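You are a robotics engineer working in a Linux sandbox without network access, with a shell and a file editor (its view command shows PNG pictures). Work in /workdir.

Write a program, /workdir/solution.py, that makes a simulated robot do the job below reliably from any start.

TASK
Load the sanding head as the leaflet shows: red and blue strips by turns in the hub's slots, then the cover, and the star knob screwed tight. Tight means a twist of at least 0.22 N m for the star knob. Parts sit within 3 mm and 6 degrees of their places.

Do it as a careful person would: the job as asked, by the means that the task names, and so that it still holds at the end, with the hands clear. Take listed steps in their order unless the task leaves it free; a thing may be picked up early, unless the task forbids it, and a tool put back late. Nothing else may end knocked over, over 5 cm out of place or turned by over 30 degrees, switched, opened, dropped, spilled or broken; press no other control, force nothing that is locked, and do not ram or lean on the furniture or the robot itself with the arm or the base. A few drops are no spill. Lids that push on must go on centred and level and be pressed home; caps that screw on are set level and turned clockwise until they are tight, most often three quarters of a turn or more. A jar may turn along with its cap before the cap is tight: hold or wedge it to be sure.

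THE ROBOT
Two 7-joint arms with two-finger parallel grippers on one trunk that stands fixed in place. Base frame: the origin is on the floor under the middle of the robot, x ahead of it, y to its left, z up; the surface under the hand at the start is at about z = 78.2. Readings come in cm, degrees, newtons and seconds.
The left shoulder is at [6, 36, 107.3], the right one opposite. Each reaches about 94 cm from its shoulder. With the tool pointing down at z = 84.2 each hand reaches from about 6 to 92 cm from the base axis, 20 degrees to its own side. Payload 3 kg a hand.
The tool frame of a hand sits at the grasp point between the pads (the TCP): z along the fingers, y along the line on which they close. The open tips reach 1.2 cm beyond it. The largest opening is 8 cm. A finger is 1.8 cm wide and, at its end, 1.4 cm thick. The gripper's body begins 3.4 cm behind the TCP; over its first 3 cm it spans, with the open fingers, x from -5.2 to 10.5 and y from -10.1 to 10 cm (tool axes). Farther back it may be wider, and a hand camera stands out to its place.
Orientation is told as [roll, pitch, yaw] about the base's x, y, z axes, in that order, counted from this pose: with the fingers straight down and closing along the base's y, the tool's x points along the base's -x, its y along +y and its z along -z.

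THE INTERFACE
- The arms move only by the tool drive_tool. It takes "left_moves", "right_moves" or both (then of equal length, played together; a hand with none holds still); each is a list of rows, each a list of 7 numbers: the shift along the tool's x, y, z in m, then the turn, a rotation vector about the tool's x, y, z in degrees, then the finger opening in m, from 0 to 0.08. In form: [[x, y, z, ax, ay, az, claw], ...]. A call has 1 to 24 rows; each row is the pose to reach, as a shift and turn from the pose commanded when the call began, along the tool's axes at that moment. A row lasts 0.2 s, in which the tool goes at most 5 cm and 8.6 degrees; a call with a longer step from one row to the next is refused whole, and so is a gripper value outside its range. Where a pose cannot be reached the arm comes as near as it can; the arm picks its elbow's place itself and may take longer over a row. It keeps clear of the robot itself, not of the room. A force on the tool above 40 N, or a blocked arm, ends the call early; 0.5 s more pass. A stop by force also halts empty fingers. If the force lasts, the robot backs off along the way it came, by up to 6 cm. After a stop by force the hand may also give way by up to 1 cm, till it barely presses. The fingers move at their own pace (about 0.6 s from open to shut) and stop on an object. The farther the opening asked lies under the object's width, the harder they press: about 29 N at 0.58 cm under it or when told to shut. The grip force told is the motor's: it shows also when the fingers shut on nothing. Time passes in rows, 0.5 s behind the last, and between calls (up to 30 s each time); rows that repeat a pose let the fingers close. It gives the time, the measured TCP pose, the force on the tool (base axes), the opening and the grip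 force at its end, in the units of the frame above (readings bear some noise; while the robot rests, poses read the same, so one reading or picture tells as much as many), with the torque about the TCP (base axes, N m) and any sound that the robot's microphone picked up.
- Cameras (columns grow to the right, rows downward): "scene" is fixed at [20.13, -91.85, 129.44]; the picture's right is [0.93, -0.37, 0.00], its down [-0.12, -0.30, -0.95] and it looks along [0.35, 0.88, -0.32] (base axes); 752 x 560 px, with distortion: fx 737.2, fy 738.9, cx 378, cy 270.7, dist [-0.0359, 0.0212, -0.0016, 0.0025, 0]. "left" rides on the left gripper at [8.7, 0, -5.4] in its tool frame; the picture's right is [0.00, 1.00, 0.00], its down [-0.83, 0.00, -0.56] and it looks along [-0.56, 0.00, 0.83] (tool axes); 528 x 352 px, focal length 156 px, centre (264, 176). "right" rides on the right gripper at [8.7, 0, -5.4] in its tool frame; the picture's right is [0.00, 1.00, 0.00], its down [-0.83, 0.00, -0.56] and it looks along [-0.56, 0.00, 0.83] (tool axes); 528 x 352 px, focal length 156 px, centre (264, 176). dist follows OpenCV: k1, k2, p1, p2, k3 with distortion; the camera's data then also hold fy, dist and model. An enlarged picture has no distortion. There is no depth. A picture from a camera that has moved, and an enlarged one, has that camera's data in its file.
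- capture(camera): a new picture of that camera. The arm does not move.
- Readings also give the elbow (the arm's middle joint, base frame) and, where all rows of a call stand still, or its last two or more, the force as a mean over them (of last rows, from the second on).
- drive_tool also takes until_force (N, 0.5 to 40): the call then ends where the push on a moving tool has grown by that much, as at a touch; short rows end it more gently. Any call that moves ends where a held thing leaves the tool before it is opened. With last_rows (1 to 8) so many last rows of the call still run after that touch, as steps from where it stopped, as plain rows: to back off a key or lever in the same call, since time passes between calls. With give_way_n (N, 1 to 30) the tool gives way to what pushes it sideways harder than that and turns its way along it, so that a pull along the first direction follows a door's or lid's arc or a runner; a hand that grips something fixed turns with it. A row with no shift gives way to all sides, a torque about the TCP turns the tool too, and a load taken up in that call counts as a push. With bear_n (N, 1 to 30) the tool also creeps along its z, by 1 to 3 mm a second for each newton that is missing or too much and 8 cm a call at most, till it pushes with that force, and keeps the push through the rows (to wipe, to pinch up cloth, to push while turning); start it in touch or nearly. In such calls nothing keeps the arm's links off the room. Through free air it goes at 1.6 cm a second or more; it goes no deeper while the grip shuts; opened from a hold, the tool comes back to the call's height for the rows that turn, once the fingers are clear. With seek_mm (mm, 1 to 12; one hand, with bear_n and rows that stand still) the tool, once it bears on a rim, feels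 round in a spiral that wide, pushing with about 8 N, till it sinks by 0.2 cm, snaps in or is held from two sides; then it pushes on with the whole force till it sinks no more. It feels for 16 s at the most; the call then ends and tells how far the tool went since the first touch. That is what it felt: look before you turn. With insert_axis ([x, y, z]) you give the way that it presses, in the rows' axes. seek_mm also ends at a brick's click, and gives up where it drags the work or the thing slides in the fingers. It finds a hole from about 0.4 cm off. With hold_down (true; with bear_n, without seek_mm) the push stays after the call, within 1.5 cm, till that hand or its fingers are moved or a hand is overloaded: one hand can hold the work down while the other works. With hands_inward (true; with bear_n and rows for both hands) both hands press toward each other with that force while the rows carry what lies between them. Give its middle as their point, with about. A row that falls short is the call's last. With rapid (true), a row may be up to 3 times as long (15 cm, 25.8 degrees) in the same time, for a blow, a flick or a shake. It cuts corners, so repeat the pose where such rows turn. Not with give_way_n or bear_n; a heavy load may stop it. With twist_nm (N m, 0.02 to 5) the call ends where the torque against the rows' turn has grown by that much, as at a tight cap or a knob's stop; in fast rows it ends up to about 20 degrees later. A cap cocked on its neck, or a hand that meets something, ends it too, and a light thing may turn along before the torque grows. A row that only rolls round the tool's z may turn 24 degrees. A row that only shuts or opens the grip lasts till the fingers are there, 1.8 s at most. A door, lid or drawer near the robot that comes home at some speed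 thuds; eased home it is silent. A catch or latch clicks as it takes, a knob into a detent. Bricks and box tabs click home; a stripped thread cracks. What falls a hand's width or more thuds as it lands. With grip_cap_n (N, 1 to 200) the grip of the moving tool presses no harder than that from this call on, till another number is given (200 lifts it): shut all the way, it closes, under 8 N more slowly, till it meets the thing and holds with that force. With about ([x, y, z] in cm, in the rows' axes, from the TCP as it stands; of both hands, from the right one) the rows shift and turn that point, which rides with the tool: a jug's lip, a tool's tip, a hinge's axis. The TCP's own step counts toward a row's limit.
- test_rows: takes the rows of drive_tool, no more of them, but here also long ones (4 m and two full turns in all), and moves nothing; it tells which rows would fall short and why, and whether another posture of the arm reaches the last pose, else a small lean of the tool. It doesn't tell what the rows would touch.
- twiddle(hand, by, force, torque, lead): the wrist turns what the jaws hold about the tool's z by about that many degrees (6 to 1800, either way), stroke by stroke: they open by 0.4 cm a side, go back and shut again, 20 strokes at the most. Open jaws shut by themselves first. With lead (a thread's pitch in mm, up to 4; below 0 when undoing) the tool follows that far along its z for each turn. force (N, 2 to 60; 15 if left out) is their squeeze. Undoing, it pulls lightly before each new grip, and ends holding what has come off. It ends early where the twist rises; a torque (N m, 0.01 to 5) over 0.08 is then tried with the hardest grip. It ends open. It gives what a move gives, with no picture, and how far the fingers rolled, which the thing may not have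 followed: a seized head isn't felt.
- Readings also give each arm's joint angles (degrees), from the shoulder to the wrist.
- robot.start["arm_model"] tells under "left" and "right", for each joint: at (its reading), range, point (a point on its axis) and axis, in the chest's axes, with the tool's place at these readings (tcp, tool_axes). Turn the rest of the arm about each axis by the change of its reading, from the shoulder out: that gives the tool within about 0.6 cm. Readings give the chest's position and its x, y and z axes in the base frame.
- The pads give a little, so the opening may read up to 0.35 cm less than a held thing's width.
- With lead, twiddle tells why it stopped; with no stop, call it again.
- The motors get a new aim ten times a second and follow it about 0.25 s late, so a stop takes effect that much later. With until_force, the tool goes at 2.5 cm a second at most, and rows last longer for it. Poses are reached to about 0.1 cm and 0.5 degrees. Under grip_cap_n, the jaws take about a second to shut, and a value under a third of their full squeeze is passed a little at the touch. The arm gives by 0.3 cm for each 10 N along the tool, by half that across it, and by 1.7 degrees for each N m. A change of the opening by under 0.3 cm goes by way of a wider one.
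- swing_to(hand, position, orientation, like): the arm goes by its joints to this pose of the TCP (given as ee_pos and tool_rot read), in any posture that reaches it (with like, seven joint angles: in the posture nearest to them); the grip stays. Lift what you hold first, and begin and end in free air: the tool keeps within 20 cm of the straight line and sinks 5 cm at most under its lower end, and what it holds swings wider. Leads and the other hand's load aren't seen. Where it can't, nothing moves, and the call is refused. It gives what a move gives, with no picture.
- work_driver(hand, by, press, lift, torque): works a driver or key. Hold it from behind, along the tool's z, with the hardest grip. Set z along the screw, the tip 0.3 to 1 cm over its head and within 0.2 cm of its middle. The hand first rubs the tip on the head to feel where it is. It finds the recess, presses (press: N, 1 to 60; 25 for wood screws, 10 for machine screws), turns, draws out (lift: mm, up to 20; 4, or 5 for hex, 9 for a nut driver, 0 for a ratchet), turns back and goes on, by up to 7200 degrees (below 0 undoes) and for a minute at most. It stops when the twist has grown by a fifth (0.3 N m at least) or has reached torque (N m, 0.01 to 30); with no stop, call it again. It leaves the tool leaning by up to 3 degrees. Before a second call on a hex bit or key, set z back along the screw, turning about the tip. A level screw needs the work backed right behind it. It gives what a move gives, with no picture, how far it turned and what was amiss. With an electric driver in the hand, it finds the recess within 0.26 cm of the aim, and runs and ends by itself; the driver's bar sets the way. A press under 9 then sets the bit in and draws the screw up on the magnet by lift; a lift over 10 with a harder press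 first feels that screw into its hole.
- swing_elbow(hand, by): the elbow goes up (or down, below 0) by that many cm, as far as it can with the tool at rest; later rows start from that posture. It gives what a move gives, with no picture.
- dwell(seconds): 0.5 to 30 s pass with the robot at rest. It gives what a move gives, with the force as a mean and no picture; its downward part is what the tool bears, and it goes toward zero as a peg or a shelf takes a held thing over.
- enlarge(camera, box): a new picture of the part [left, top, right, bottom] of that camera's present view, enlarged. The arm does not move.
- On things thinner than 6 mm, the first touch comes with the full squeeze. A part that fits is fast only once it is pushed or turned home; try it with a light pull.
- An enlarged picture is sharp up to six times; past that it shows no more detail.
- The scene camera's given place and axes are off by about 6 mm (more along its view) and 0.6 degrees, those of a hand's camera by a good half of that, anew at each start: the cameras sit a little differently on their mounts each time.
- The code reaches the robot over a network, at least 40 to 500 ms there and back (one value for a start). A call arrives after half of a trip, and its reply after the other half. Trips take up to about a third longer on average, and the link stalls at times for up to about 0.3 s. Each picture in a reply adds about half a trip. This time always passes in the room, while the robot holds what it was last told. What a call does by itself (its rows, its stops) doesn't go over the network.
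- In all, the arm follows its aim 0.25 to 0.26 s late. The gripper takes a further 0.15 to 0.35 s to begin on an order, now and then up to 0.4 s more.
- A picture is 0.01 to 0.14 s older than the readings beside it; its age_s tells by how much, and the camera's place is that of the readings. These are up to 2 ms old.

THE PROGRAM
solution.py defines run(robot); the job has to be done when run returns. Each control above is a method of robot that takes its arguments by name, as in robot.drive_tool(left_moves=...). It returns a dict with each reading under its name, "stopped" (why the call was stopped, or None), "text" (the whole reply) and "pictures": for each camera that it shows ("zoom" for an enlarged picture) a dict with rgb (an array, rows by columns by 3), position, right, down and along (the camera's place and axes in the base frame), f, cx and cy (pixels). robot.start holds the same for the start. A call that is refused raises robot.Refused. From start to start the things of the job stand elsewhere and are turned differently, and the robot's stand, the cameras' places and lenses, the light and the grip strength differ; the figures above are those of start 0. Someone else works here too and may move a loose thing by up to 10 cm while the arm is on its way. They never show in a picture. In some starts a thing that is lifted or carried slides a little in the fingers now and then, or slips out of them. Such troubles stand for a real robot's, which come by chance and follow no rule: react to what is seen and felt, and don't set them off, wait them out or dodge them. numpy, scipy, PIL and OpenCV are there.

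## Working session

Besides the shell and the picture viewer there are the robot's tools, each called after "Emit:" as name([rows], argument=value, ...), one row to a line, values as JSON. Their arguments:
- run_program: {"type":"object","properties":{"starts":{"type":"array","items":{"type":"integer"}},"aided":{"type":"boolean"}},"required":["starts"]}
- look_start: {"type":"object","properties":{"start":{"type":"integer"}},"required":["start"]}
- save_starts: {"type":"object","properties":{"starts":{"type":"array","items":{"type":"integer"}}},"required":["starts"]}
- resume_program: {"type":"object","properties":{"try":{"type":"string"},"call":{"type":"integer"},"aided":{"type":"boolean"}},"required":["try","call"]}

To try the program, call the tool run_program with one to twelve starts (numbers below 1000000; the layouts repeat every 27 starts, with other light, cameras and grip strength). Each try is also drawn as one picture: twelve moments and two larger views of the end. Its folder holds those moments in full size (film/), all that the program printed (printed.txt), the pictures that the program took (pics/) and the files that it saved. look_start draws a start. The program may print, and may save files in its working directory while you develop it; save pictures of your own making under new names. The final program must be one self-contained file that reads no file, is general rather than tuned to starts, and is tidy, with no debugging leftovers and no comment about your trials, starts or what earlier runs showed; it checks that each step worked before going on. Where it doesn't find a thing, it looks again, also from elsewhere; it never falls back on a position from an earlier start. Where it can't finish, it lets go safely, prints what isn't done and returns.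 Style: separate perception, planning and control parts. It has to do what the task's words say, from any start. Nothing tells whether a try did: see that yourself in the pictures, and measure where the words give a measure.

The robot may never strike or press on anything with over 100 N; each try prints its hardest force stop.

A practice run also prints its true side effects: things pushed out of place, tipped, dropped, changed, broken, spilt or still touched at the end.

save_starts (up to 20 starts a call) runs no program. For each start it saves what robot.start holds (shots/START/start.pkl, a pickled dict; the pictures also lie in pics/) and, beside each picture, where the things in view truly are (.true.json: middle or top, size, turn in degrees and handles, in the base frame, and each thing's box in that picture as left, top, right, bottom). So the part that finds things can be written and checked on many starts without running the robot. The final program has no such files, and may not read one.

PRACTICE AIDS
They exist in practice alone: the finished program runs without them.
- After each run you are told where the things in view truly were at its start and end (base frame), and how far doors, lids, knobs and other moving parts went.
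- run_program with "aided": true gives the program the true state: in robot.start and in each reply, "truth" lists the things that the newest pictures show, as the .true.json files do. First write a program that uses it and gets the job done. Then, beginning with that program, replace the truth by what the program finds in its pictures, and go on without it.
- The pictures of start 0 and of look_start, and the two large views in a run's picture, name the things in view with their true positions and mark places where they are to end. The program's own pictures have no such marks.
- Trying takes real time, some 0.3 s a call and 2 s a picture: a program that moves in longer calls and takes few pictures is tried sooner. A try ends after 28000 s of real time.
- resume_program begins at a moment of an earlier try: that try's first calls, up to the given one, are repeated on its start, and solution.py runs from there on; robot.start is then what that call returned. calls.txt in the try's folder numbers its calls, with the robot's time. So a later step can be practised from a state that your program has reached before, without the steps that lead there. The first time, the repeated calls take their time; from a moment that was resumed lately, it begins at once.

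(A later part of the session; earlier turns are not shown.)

```bash
cd /workdir && cat src/b_perception.py
```

```text
# =============================================================================
# Perception: from pictures to poses; nothing here moves the robot
# =============================================================================

Matches = namedtuple("Matches", "points pixels normals found outline offsets")
Fit = namedtuple("Fit", "outline edges area")

FREE = (1.0, 1.0, 1.0, 15, 15, 15)          # how far a pose may be off: cm along and degrees about x, y, z
UPRIGHT = (1.0, 1.0, 0.03, 0.2, 0.2, 15)
LEVEL = (1.0, 1.0, 1.0, 1, 1, 10)

# Changes of pose from which a fit is tried again if it came out poor.
SHOVED = lattice((-0.9, 0, 0.9), (-0.9, 0, 0.9), [0], [0], [0], [0])
SLID = lattice((-0.6, 0, 0.6), [0], (0, 0.7), [0], (-10, 0, 10), [0])       # between the pads, in the tool's axes
MISJUDGED = 0.8 * np.concatenate([np.eye(3, 6), -np.eye(3, 6)])


def camera_pose(picture):
    left, _, right = np.linalg.svd(np.column_stack([picture[k] for k in ("right", "down", "along")]))
    return frame(picture["position"], left @ right)


class View:
    """A picture with its camera's pose and the gripper that stands in it."""

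    def __init__(self, picture, mount_error=np.eye(4), gripper=()):
        self.rgb = picture["rgb"]
        self.pose = camera_pose(picture) @ mount_error
        self.focal = picture["f"]
        self.centre = np.array([picture["cx"], picture["cy"]]) - 0.5
        self.size = np.array(self.rgb.shape[1::-1])
        self.gripper = list(gripper)

    @property
    def eye(self):
        return self.pose[:3, 3]

    @property
    def matrix(self):
        """Takes a direction in the base frame to homogeneous pixels."""
        lens = np.array([[self.focal, 0, self.centre[0]], [0, self.focal, self.centre[1]], [0, 0, 1]])
        return lens @ self.pose[:3, :3].T

    def project(self, points):
        local = (points - self.eye) @ self.pose[:3, :3]
        return self.centre + self.focal * local[..., :2] / np.maximum(local[..., 2:], 1e-3)

    def rays(self, pixels):
        return unit(np.column_stack([(pixels - self.centre) / self.focal, np.ones(len(pixels))]) @ self.pose[:3, :3].T)

    def holds(self, pixels, margin=3):
        return ((pixels > margin) & (pixels < self.size - 1 - margin)).all(-1)

    def overlooks(self, point):
        """Whether the camera is high enough above a level face at this point to measure it."""
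        return unit(self.eye - point)[2] > math.sin(math.radians(18))

    def pixels_per_cm(self, point):
        return self.focal / max(3.0, (point - self.eye) @ self.pose[:3, 2])

    @cached_property
    def lab(self):
        return cv2.GaussianBlur(cv2.cvtColor(self.rgb.astype(np.float32) / 255, cv2.COLOR_RGB2Lab), (0, 0), 0.8)

    @cached_property
    def tones(self):
        """Redness, coolness and lightness as log ratios, counted from those of the bench's wood."""
        red, green, blue = cv2.split(np.log(cv2.GaussianBlur(self.rgb.astype(np.float32), (0, 0), 0.6) + 8))
        tones = np.stack([red - green, blue - red, green])
        wood = (tones[0] < 0.4) & (tones[1] < -0.27) & (tones[1] > -0.8)
        usual = np.median(tones[:, wood], 1) if wood.mean() > 0.03 else np.array([0.17, -0.44, 4.8])
        return tones - usual.astype(np.float32)[:, None, None]

    def contrast(self, look):
        """A picture that is higher on surfaces of this look than beside them."""
        redness, coolness, lightness = self.tones
        return {RED: 1.6 * redness + 0.6 * coolness, BLUE: coolness, BLACK: -lightness - redness,
                METAL: lightness + redness + coolness}[look]

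    def evidence(self, look):
        """From -1 (not this look) to 1 (this look), for each pixel."""
        _, coolness, lightness = self.tones
        red = self.contrast(RED) - 0.36
        blue = np.minimum(coolness - 0.78, coolness - 0.62 - 0.7 * lightness)
        grey = coolness - 0.25
        unpainted = -np.maximum(red, blue)
        margin = {RED: red, BLUE: blue,
                  BLACK: np.minimum(np.maximum(np.minimum(grey, 0.3 - lightness), -0.9 - lightness), unpainted),
                  METAL: np.minimum(np.minimum(grey, lightness + 0.2), unpainted)}[look]
        return np.clip(margin / 0.1, -1, 1)


def sample(image, pixels, mode=cv2.INTER_LINEAR):
    """The picture's values at a two-dimensional array of pixels; zero outside it."""
    return cv2.remap(image, np.clip(pixels, -9, 9000).astype(np.float32), None, mode)


# ---- Fitting a model to the edges in pictures -------------------------------

def visible_edges(thing, view, others):
    """Edge points in sight, with their pixels, normals and the side on which the thing's look lies."""
    edges = thing.shape.edges
    sight = edges.points - apply(inv(thing.pose), view.eye)
    front_a, front_b = dot(sight, edges.normal_a) < 0, dot(sight, edges.normal_b) < 0
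    sharp = dot(edges.normal_a, edges.normal_b) < 0.8
    shown = np.where(sharp, front_a | front_b, front_a ^ front_b)
    shown &= np.abs(dot(unit(sight), edges.tangents)) < 0.98
    points = apply(thing.pose, edges.points)
    pixels = view.project(points)
    shown &= view.holds(pixels)
    scene = [thing] + list(others) + view.gripper
    depth, _ = first_hit(scene, view.eye, view.rays(pixels[shown]))
    shown[shown] = depth > norm(sight[shown], axis=1) - 0.05
    points, pixels = points[shown], pixels[shown]
    along = unit(view.project(points + 0.01 * edges.tangents[shown] @ thing.pose[:3, :3].T) - pixels)
    normals = np.column_stack([along[:, 1], -along[:, 0]])
    ahead, behind = (first_hit(scene, view.eye, view.rays(pixels + step * normals))[1] == thing.look
                     for step in (1.2, -1.2))
    return points, pixels, normals, ahead.astype(int) - behind


def match_edges(thing, view, others, reach):
    """Seek each visible edge point's edge in the picture, up to `reach` cm to either side."""
    points, pixels, normals, side = visible_edges(thing, view, others)
    if len(points) == 0:
        return Matches(points, pixels, normals, side > 0, side > 0, side * 1.0)
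    span = max(2.0, reach * view.pixels_per_cm(thing.position))
    steps = np.arange(-math.ceil(span) - 1.5, math.ceil(span) + 1.6, 0.5)
    lines = pixels[:, None] + steps[:, None] * normals[:, None]
    colours = sample(view.lab, lines, cv2.INTER_CUBIC)
    slope = norm(colours[:, 3:-1] - colours[:, 1:-3], axis=2)
    before, peak, after = slope[:, :-2], slope[:, 1:-1], slope[:, 2:]
    contrast = sample(view.contrast(thing.look), lines)
    rise = (contrast[:, 6:] - contrast[:, :-6]) * side[:, None]
    score = np.where(side[:, None] == 0, 1.0, np.clip(rise / 0.4, 0, 1) * (rise > 0.06))
    score = score * np.sqrt(peak) * (peak >= after) * (peak > before) * (peak > 1.0)
    score *= np.exp(-0.5 * (steps[3:-3] / span) ** 2) * view.holds(lines[:, 3:-3])
    best = np.arange(len(points)), score.argmax(1)
    bend = np.minimum(before[best] - 2 * peak[best] + after[best], -1e-6)
    offsets = steps[3:-3][best[1]] + np.clip(0.25 * (before[best] - after[best]) / bend, -0.5, 0.5)
    return Matches(points, pixels + offsets[:, None] * normals, normals, score[best] > 0, side != 0, offsets)


def refine(thing, views, others, slack=FREE, about=None, reaches=(0.5, 0.4, 0.25, 0.15, 0.07, 0.04)):
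    """The thing, moved so that its edges lie on those in the views.

    `slack` says how far it may be off along and about the axes of the frame `about`.
    """
    about = frame(thing.position) if about is None else about
    local, change = inv(about) @ thing.pose, np.zeros(6)
    for reach in reaches:
        rows, misses = [], []
        for view in views:
            match = match_edges(thing, view, others, reach)
            used = match.found & (match.outline | (reach < 0.1))
            points = match.points[used]
            own = apply(inv(about), points)
            moved = np.array([view.project(apply(about @ nudge(0.01 * axis), own)) for axis in np.eye(6)])
            scale = max(0.7, reach * view.pixels_per_cm(thing.position) / 4)
            rows.append(dot(moved - view.project(points), match.normals[used]).T / 0.01 / scale)
            misses.append(match.offsets[used] / scale)
        rows, misses = np.concatenate(rows), np.concatenate(misses)
        prior, step = 4 / np.square(slack), np.zeros(6)
        for softness in (9, 4, 2, 1, 1):
            weights = 1 / (1 + (misses - rows @ step) ** 2 / softness)
            pull = rows.T @ (weights * misses) - prior * change
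            step = np.linalg.solve(rows.T * weights @ rows + np.diag(prior), pull)
        change += step
        thing = thing.at(about @ nudge(change) @ local)
    return thing


def assess(thing, views, others):
    """The shares of the thing's outline, of all its edges and of its area that the views bear out."""
    outline, edges, area = [], [], []
    tolerance = 0.04 if len(views) == 1 else 0.06
    for view in views:
        match = match_edges(thing, view, others, 1.5 * tolerance)
        close = match.found & (np.abs(match.offsets) < max(1.0, tolerance * view.pixels_per_cm(thing.position)))
        outline += list(close[match.outline])
        edges += list(close)
        corners = view.project(thing.corners)
        pixels = lattice(*np.linspace(corners.min(0), corners.max(0), 32).T)
        pixels = pixels[view.holds(pixels)]
        hidden_at = first_hit(list(others) + view.gripper, view.eye, view.rays(pixels))[0]
        hits = [first_hit([thing], view.eye, view.rays(pixels + step)) for step in lattice(both(1.5), both(1.5))]
        inside = np.all([(look == thing.look) & (depth < hidden_at) for depth, look in hits], 0)
        if inside.any():
            area += list(sample(view.evidence(thing.look), pixels[inside][None])[0] > -0.9)
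    return Fit(*(sum(hits) / max(len(hits), 15) for hits in (outline, edges, area)))


def convincing(fit):
    return fit.outline > 0.55 and fit.edges > 0.45 and sum(fit) > 1.7


def best_fit(guesses, views, others, slack=FREE, about=None):
    """Refine each guess, and give the one that the views bear out best, with its fit."""
    things = [refine(guess, views, others, slack, about) for guess in guesses]
    return max(((thing, assess(thing, views, others)) for thing in things), key=lambda pair: sum(pair[1]))


def track(thing, views, others, slack, changes, about=None):
    """The thing as the views show it near its supposed pose, with its fit."""
    about = frame(thing.position) if about is None else about
    seen, fit = best_fit([thing], views, others, slack, about)
    if sum(fit) < 2.4:
        guesses = [thing.at(about @ nudge(change) @ inv(about) @ thing.pose) for change in changes]
        rival, rival_fit = best_fit(guesses, views, others, slack, about)
        if sum(rival_fit) > sum(fit) + 0.1:
            return rival, rival_fit
    return seen, fit


# ---- Finding things with no good guess --------------------------------------

def hub_guesses(views, low, high, scale, count):
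    """The likeliest poses of the hub within a rectangle, by the pattern of its top face."""
    xs, ys = (np.arange(a - 4.4, b + 4.4, 1 / scale) for a, b in zip(low, high))
    plane = lattice(xs, ys, [HUB_TOP_Z]).reshape(len(xs), len(ys), 3)
    images = [sample(view.contrast(METAL), view.project(plane)) for view in views]
    half = int(4.4 * scale)
    ticks = np.arange(-half, half + 1) / scale
    in_sight = np.array([view.holds(view.project(plane[half:-half, half:-half])) for view in views])
    yaws, scores = np.arange(-108, -72, 4.0), []
    for yaw in yaws:
        _, look = first_hit([Thing(HUB, turn(Z, yaw))], 300 * Z, unit(lattice(ticks, ticks, [-300])))
        pattern = cv2.GaussianBlur((look == METAL).reshape(len(ticks), -1).astype(np.float32), (0, 0), 1.0)
        likeness = [cv2.matchTemplate(image, pattern, cv2.TM_CCOEFF_NORMED) for image in images]
        scores.append((np.maximum(likeness, 0) ** 3 * in_sight).sum(0))
    best, guesses = np.max(scores, 0), []
    for _ in range(count):
        i, j = np.unravel_index(best.argmax(), best.shape)
        yaw = yaws[np.argmax([score[i, j] for score in scores])]
        guesses.append(Thing(HUB, frame(plane[i + half, j + half]) @ turn(Z, yaw), METAL))
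        cv2.circle(best, (int(j), int(i)), half, -1, -1)
    return guesses


def calibrate(sightings):
    """The error of a hand camera's mount and the hub, from (view, hub as it appears there) pairs."""
    data = []
    for view, hub in sightings:
        match = match_edges(hub, view, [], 0.05)
        data.append((view, apply(inv(hub.pose), match.points[match.found]),
                     match.pixels[match.found], match.normals[match.found], heading(hub.pose[:3, 0])))
    first = sightings[0][1]
    yaw = heading(first.pose[:3, 0])

    def hub_pose(x):
        return frame((x[6], x[7], HUB_TOP_Z)) @ turn(Z, x[8])

    def misses(x):
        out = [x[:6] / 0.3]
        for view, points, pixels, normals, seen_yaw in data:
            slots_on = seen_yaw - yaw - wrapped(seen_yaw - yaw, 360 / SLOTS)
            seeming = view.pose @ inv(nudge(x[:6])) @ inv(view.pose) @ hub_pose(x) @ turn(Z, slots_on)
            out.append(dot(view.project(apply(seeming, points)) - pixels, normals))
        return np.concatenate(out)

    result = least_squares(misses, np.r_[np.zeros(6), first.position[:2], yaw], loss="soft_l1")
    return nudge(result.x[:6]), first.at(hub_pose(result.x))


def unexplained(view, look, others, rays, height):
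    """The evidence along rays; NaN where they meet a known thing that has the same look or is above this height."""
    pixels, flat = view.project(view.eye + rays), rays.reshape(-1, 3)
    depth, looks = first_hit(list(others) + view.gripper, view.eye, flat)
    known = (looks == look) | (view.eye[2] + np.minimum(depth, 1e3) * flat[:, 2] > height)
    return np.where(known.reshape(rays.shape[:2]) | ~view.holds(pixels, 1), np.nan, sample(view.evidence(look), pixels))


def likely_places(look, views, others, clutter, low, high, heights):
    """Scored points, the best first, at which the views agree on a patch of this look that is nothing known."""
    xs, ys = (np.arange(a, b, 0.5) for a, b in zip(low, high))
    support, bulky = Relief().including(others).widened(2.0), clutter.bulky().widened(2.0)
    blur, strictness = (4.0, 2) if look == METAL else (2.0, 4)       # the cover is large, and dull from afar
    layers = []
    for z in heights:
        points = lattice(xs, ys, [z]).reshape(len(xs), len(ys), 3)
        votes = np.full((len(views), len(xs), len(ys)), -1.0, np.float32)
        hinted = sum(sample(view.evidence(look), view.project(points)) > 0 for view in views) >= 2
        hinted &= z < support.height(points) + 4.5
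        if hinted.any():
            for vote, view in zip(votes, views):
                vote[hinted] = unexplained(view, look, others, unit(points[hinted][:, None] - view.eye), z + 0.2)[:, 0]
        agreed = np.clip(np.nansum(votes + 1, 0) / (2 * np.isfinite(votes).sum(0) + 1), 0, 1) ** strictness
        agreed *= np.where(bulky.height(points) > BENCH_Z + 1, 0.2, 1.0)
        layers.append(cv2.GaussianBlur(agreed, (0, 0), blur) - cv2.GaussianBlur(agreed, (0, 0), 3.5 * blur))
    best = np.max(layers, 0)
    peaks = np.argwhere((best == ndimage.maximum_filter(best, 7)) & (best > 0.05))
    peaks = sorted(peaks, key=lambda cell: -best[tuple(cell)])
    return [(best[i, j], np.array([xs[i], ys[j], heights[np.argmax([layer[i, j] for layer in layers])]]))
            for i, j in peaks]


def pose_guesses(look, views, others, place, attitudes, spread, count, cell=0.25):
    """The poses near a place whose silhouettes agree best with the views, one for each attitude."""
    shape = SHAPES[look]
    shifts = lattice(*(np.arange(-half, half + 0.01, cell) for half in spread))
    inner, border = math.ceil(1.1 * shape.radius / cell), math.ceil(norm(spread) / cell) + 1
    ticks = np.arange(-inner - border, inner + border + 1) * cell
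    windows = []
    for view in views:
        sight = place - view.eye
        across = unit(np.cross(view.pose[:3, 1], sight))
        axes = np.array([across, np.cross(unit(sight), across)])
        rays = unit(sight + lattice(ticks, ticks) @ axes).reshape(len(ticks), len(ticks), 3)
        evidence = np.nan_to_num(unexplained(view, look, others, rays, place[2] + 1)).astype(np.float32)
        cells = tuple(np.round(shifts @ axes.T / cell).astype(int).T + border)
        windows.append((sight, rays[border:-border, border:-border].reshape(-1, 3), evidence, cells))
    ranked = []
    for attitude in attitudes:
        rotation, score = attitude[:3, :3], 0
        for sight, rays, evidence, cells in windows:
            pattern = shape.cast(-sight @ rotation, rays @ rotation)[1] == look
            pattern = pattern.reshape(2 * inner + 1, -1).astype(np.float32)
            score = score + cv2.matchTemplate(evidence, pattern, cv2.TM_CCORR)[cells]
        ranked.append((score.max(), part(look, frame(place + shifts[score.argmax()]) @ attitude)))
    return [thing for _, thing in sorted(ranked, key=lambda pair: -pair[0])[:count]]


def directions(step, farthest):
    """Rotations that tip z evenly to all sides, by up to `farthest` degrees."""
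    for tilt in np.arange(0, farthest + 1, step):
        count = max(1, round(360 * math.sin(math.radians(tilt)) / step))
        for k in range(count):
            yield turn(Z, 360 * k / count) @ turn(X, tilt)


def all_attitudes(look):
    """The ways in which a part may lie, save those that its symmetry makes alike."""
    if look == METAL:
        return list(directions(12, 180))
    if look == BLACK:
        return [tip @ turn(Z, spin) for tip in directions(15, 180) for spin in (0, 15, 30, 45)]
    return [tip @ turn(Z, spin) @ turn(X, 90) for tip in directions(15, 90) for spin in range(0, 360, 15)]


def lookalikes(thing):
    """The thing in the poses that its silhouette hardly tells apart."""
    if thing.look in (RED, BLUE):       # the painted face is nearly square
        middle, angles = frame(-0.25 * X), (0, 90, 180, 270)
    else:                               # the disc hides the boss, the star hides the stem
        middle, angles = frame((-0.6 if thing.look == METAL else 0.72) * Z), (0, 180)
    return [thing.at(thing.pose @ middle @ turn(Y, angle) @ inv(middle)) for angle in angles]


def has_room(thing, others):
    """Whether a part could be where it seems to be: neither sunk into the bench nor inside something else."""
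    points = apply(thing.pose, PART_SKINS[thing.look])
    depths = [BENCH_Z - points[:, 2]] + [other.shape.depth(apply(inv(other.pose), points)) for other in others]
    return np.mean(np.max(depths, 0) > 0.25) < 0.3


def in_sight(thing, views, others):
    """Whether enough of a part shows to go by."""
    shown, at_best = (sum(len(visible_edges(thing, view, hiding)[0]) for view in views) for hiding in (others, []))
    return shown > 0.2 * at_best


def upright_guesses(colour, views, others, place):
    """A strip as it may stand in a pocket near a place: either way round."""
    attitudes = [turn(Z, yaw) for yaw in range(0, 360, 6)]
    guess, = pose_guesses(colour, views, others, np.r_[place[:2], POCKET_Z], attitudes, (2, 2, 0), 1, cell=0.2)
    return [guess, guess.at(guess.pose @ frame(-0.5 * X) @ turn(Z, 180))]


def recognise(look, views, others, place):
    """The part that close views show near a place, in whatever attitude; or None."""
    guesses = pose_guesses(look, views, others, place, all_attitudes(look), (2.4, 2.4, 2.1), 40, cell=0.3)
    attitudes = [frame(rotation=guess.pose[:3, :3]) for guess in guesses]
    guesses = pose_guesses(look, views, others, guesses[0].position, attitudes, (0.9, 0.9, 0.9), 5, cell=0.15)
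    if look in (RED, BLUE):
        guesses += upright_guesses(look, views, others, place)
    thing, _ = best_fit(guesses, views, others)
    thing, _ = best_fit(lookalikes(thing), views, others)
    thing, fit = track(thing, views, others, FREE, MISJUDGED, thing.pose)
    return thing if convincing(fit) and has_room(thing, others) and in_sight(thing, views, others) else None


def standing_strips(views, hub):
    """The strips that stand upright round the hub, as wide views show them."""
    middle, strips = hub.position[:2], []
    for colour in (RED, BLUE):
        leads = likely_places(colour, views, [hub], Relief(), middle - (22, 34), middle + (22, 34), [POCKET_Z + 1])
        for _, place in leads:
            if all(norm(place[:2] - strip.position[:2]) > 3.2 for strip in strips):
                near = sorted(views, key=lambda view: norm(view.eye - place))[:4]
                strip, fit = best_fit(upright_guesses(colour, near, [hub], place), near, [hub] + strips, UPRIGHT)
                if fit.area > 0.5:
                    strips.append(strip)
    return strips


def boards_under(strips, hub):
    """The parts boards, from the rows in which their strips stand."""
    boards = []
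    for strip in strips:
        offsets = apply(inv(strip.pose), [other.position for other in strips])
        row = apply(strip.pose, offsets[(np.abs(offsets[:, 0]) < 3) & (np.abs(offsets[:, 1]) < 2.4 * POCKET_PITCH)])
        if len(row) == 5:
            middle = np.r_[row.mean(0)[:2], POCKET_Z]
            along = np.linalg.svd(row - row.mean(0))[2][0]
            pose = frame(middle) @ turn(Z, heading(along) + 90)
            boards.append(Thing(BOARDS[1 if pose[:3, 0] @ (middle - hub.position) > 0 else -1], pose))
    return boards


# ---- The heights of everything else on the bench ----------------------------

class Relief:
    """Heights over the bench on a grid."""

    CELL = 0.2
    LOW, HIGH = np.array([20.0, -75.0]), np.array([125.0, 75.0])

    def __init__(self, heights=None):
        cells = np.round((self.HIGH - self.LOW) / self.CELL).astype(int)
        self.heights = np.full(cells, BENCH_Z, np.float32) if heights is None else heights

    def cells(self, points):
        index = ((points[..., :2] - self.LOW) / self.CELL).astype(np.int32)
        return tuple(np.clip(index[..., k], 0, self.heights.shape[k] - 1) for k in (0, 1))

    def height(self, points):
        return self.heights[self.cells(points)]

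    def overlap(self, points):
        """How deep the deepest of these points lies under the surface."""
        return float((self.height(points) - points[:, 2]).max())

    def including(self, things):
        heights = self.heights.copy()
        for thing in things:
            rows, columns = (np.arange(index.min(), index.max() + 1) for index in self.cells(thing.corners))
            ground = (lattice(rows, columns, [0]) + 0.5) * self.CELL + np.r_[self.LOW, thing.position[2]]
            sky = thing.position + 1000 * Z
            rays = unit(ground - sky)
            tops = sky[2] + first_hit([thing], sky, rays)[0] * rays[:, 2]
            patch = np.ix_(rows, columns)
            heights[patch] = np.maximum(heights[patch], tops.reshape(len(rows), -1))
        return Relief(heights)

    def widened(self, margin):
        size = 2 * round(margin / self.CELL) + 1
        return Relief(cv2.dilate(self.heights, cv2.getStructuringElement(cv2.MORPH_ELLIPSE, (size, size))))

    def bulky(self):
        """Only the bumps that are larger than any part."""
        bumps, _ = ndimage.label(self.heights > BENCH_Z + 1)
        large = np.bincount(bumps.ravel())[bumps] * self.CELL ** 2 > 50
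        return Relief(np.where(large, self.heights, np.float32(BENCH_Z)))

    def without(self, things):
        """With the bumps that these things made taken out."""
        tops = Relief().including(things).widened(1.8).heights
        return Relief(np.where((tops > BENCH_Z) & (self.heights < tops + 2.5), np.float32(BENCH_Z), self.heights))

    def tidied(self, things):
        """With no small bumps on or near these things, and with the gaps in what is left bridged."""
        known = Relief().including(things).widened(3.0).heights > BENCH_Z
        heights = np.where(known, self.bulky().heights, self.heights)
        bridged = cv2.morphologyEx(heights, cv2.MORPH_CLOSE, cv2.getStructuringElement(cv2.MORPH_ELLIPSE, (31, 31)))
        return Relief(np.where(known, heights, bridged))


def texture(view):
    """The picture's fine pattern at even contrast, blank where the gripper stands."""
    grey = np.log(view.rgb.astype(np.float32) + 12).mean(2)
    fine = cv2.GaussianBlur(grey, (0, 0), 0.7) - cv2.GaussianBlur(grey, (0, 0), 2.5)
    fine /= np.sqrt(cv2.GaussianBlur(fine * fine, (0, 0), 2.5) + 0.006 ** 2)
    columns, rows = (np.arange(2, size, 4) for size in view.size)
    own = first_hit(view.gripper, view.eye, view.rays(lattice(columns, rows)))[1].reshape(len(columns), -1).T
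    own = cv2.dilate(np.ascontiguousarray(own, np.uint8), np.ones((5, 5), np.uint8))
    return fine * (cv2.resize(own, tuple(view.size), interpolation=cv2.INTER_NEAREST) == NOTHING)


def depth_map(view, pattern, neighbours):
    """Depth for each pixel by a plane sweep against (view, pattern) neighbours; NaN where unsure."""
    back = inv(view.matrix)
    best, depth = np.full(pattern.shape, 1.1, np.float32), np.full(pattern.shape, np.nan, np.float32)
    for nearness in np.linspace(1 / 70, 1 / 11, 130):
        score = 0
        for other, other_pattern in neighbours:
            warp = other.matrix @ (back + nearness * np.outer(view.eye - other.eye, Z))
            seen = cv2.warpPerspective(other_pattern, warp, tuple(view.size),
                                       flags=cv2.INTER_LINEAR | cv2.WARP_INVERSE_MAP)
            score = score + np.maximum(cv2.blur(pattern * seen, (7, 7)), 0.1)
        depth[score > best] = 1 / nearness
        best = np.maximum(best, score)
    return depth


def relief_from(views):
    """What stands on the bench, from the points on which at least three views agree and which few see through."""
    patterns = [texture(view) for view in views]
    depths = []
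    for view, pattern in zip(views, patterns):
        by_distance = sorted(zip(views, patterns), key=lambda pair: norm(pair[0].eye - view.eye))
        depths.append(depth_map(view, pattern, by_distance[1:5]))
    cloud = []
    for view, depth in zip(views, depths):
        rows, columns = np.nonzero(np.isfinite(depth))
        rays = np.column_stack([columns, rows, np.ones(len(rows))]) @ inv(view.matrix).T
        points, agreeing, passing = view.eye + depth[rows, columns, None] * rays, 0, 0
        for other, other_depth in zip(views, depths):
            pixels = other.project(points)
            column, row = np.clip(np.round(pixels), 0, other.size - 1).astype(int).T
            expected = (points - other.eye) @ other.pose[:3, 2]
            beyond = np.where(other.holds(pixels, 0), other_depth[row, column] - expected, np.nan)
            agreeing, passing = agreeing + (np.abs(beyond) < 0.02 * expected), passing + (beyond > 0.1 * expected)
        cloud.append(points[agreeing >= np.maximum(3, 1.5 * passing)])
    edges = [np.arange(a, b + 0.01, 0.5) for a, b in zip([*Relief.LOW, BENCH_Z + 1.8], [*Relief.HIGH, BENCH_Z + 30])]
    counts = np.histogramdd(np.concatenate(cloud), edges)[0]
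    groups, _ = ndimage.label(counts >= 2, np.ones((3, 3, 3)))
    solid = (groups > 0) & (np.bincount(groups.ravel())[groups] >= 40)     # small specks are false matches
    tops = np.where(solid, edges[2][:-1] + 0.25, BENCH_Z).max(2).astype(np.float32)
    tops = cv2.medianBlur(cv2.morphologyEx(tops, cv2.MORPH_CLOSE, np.ones((3, 3), np.uint8)), 3)
    return Relief(cv2.resize(tops, Relief().heights.shape[::-1], interpolation=cv2.INTER_NEAREST))
```

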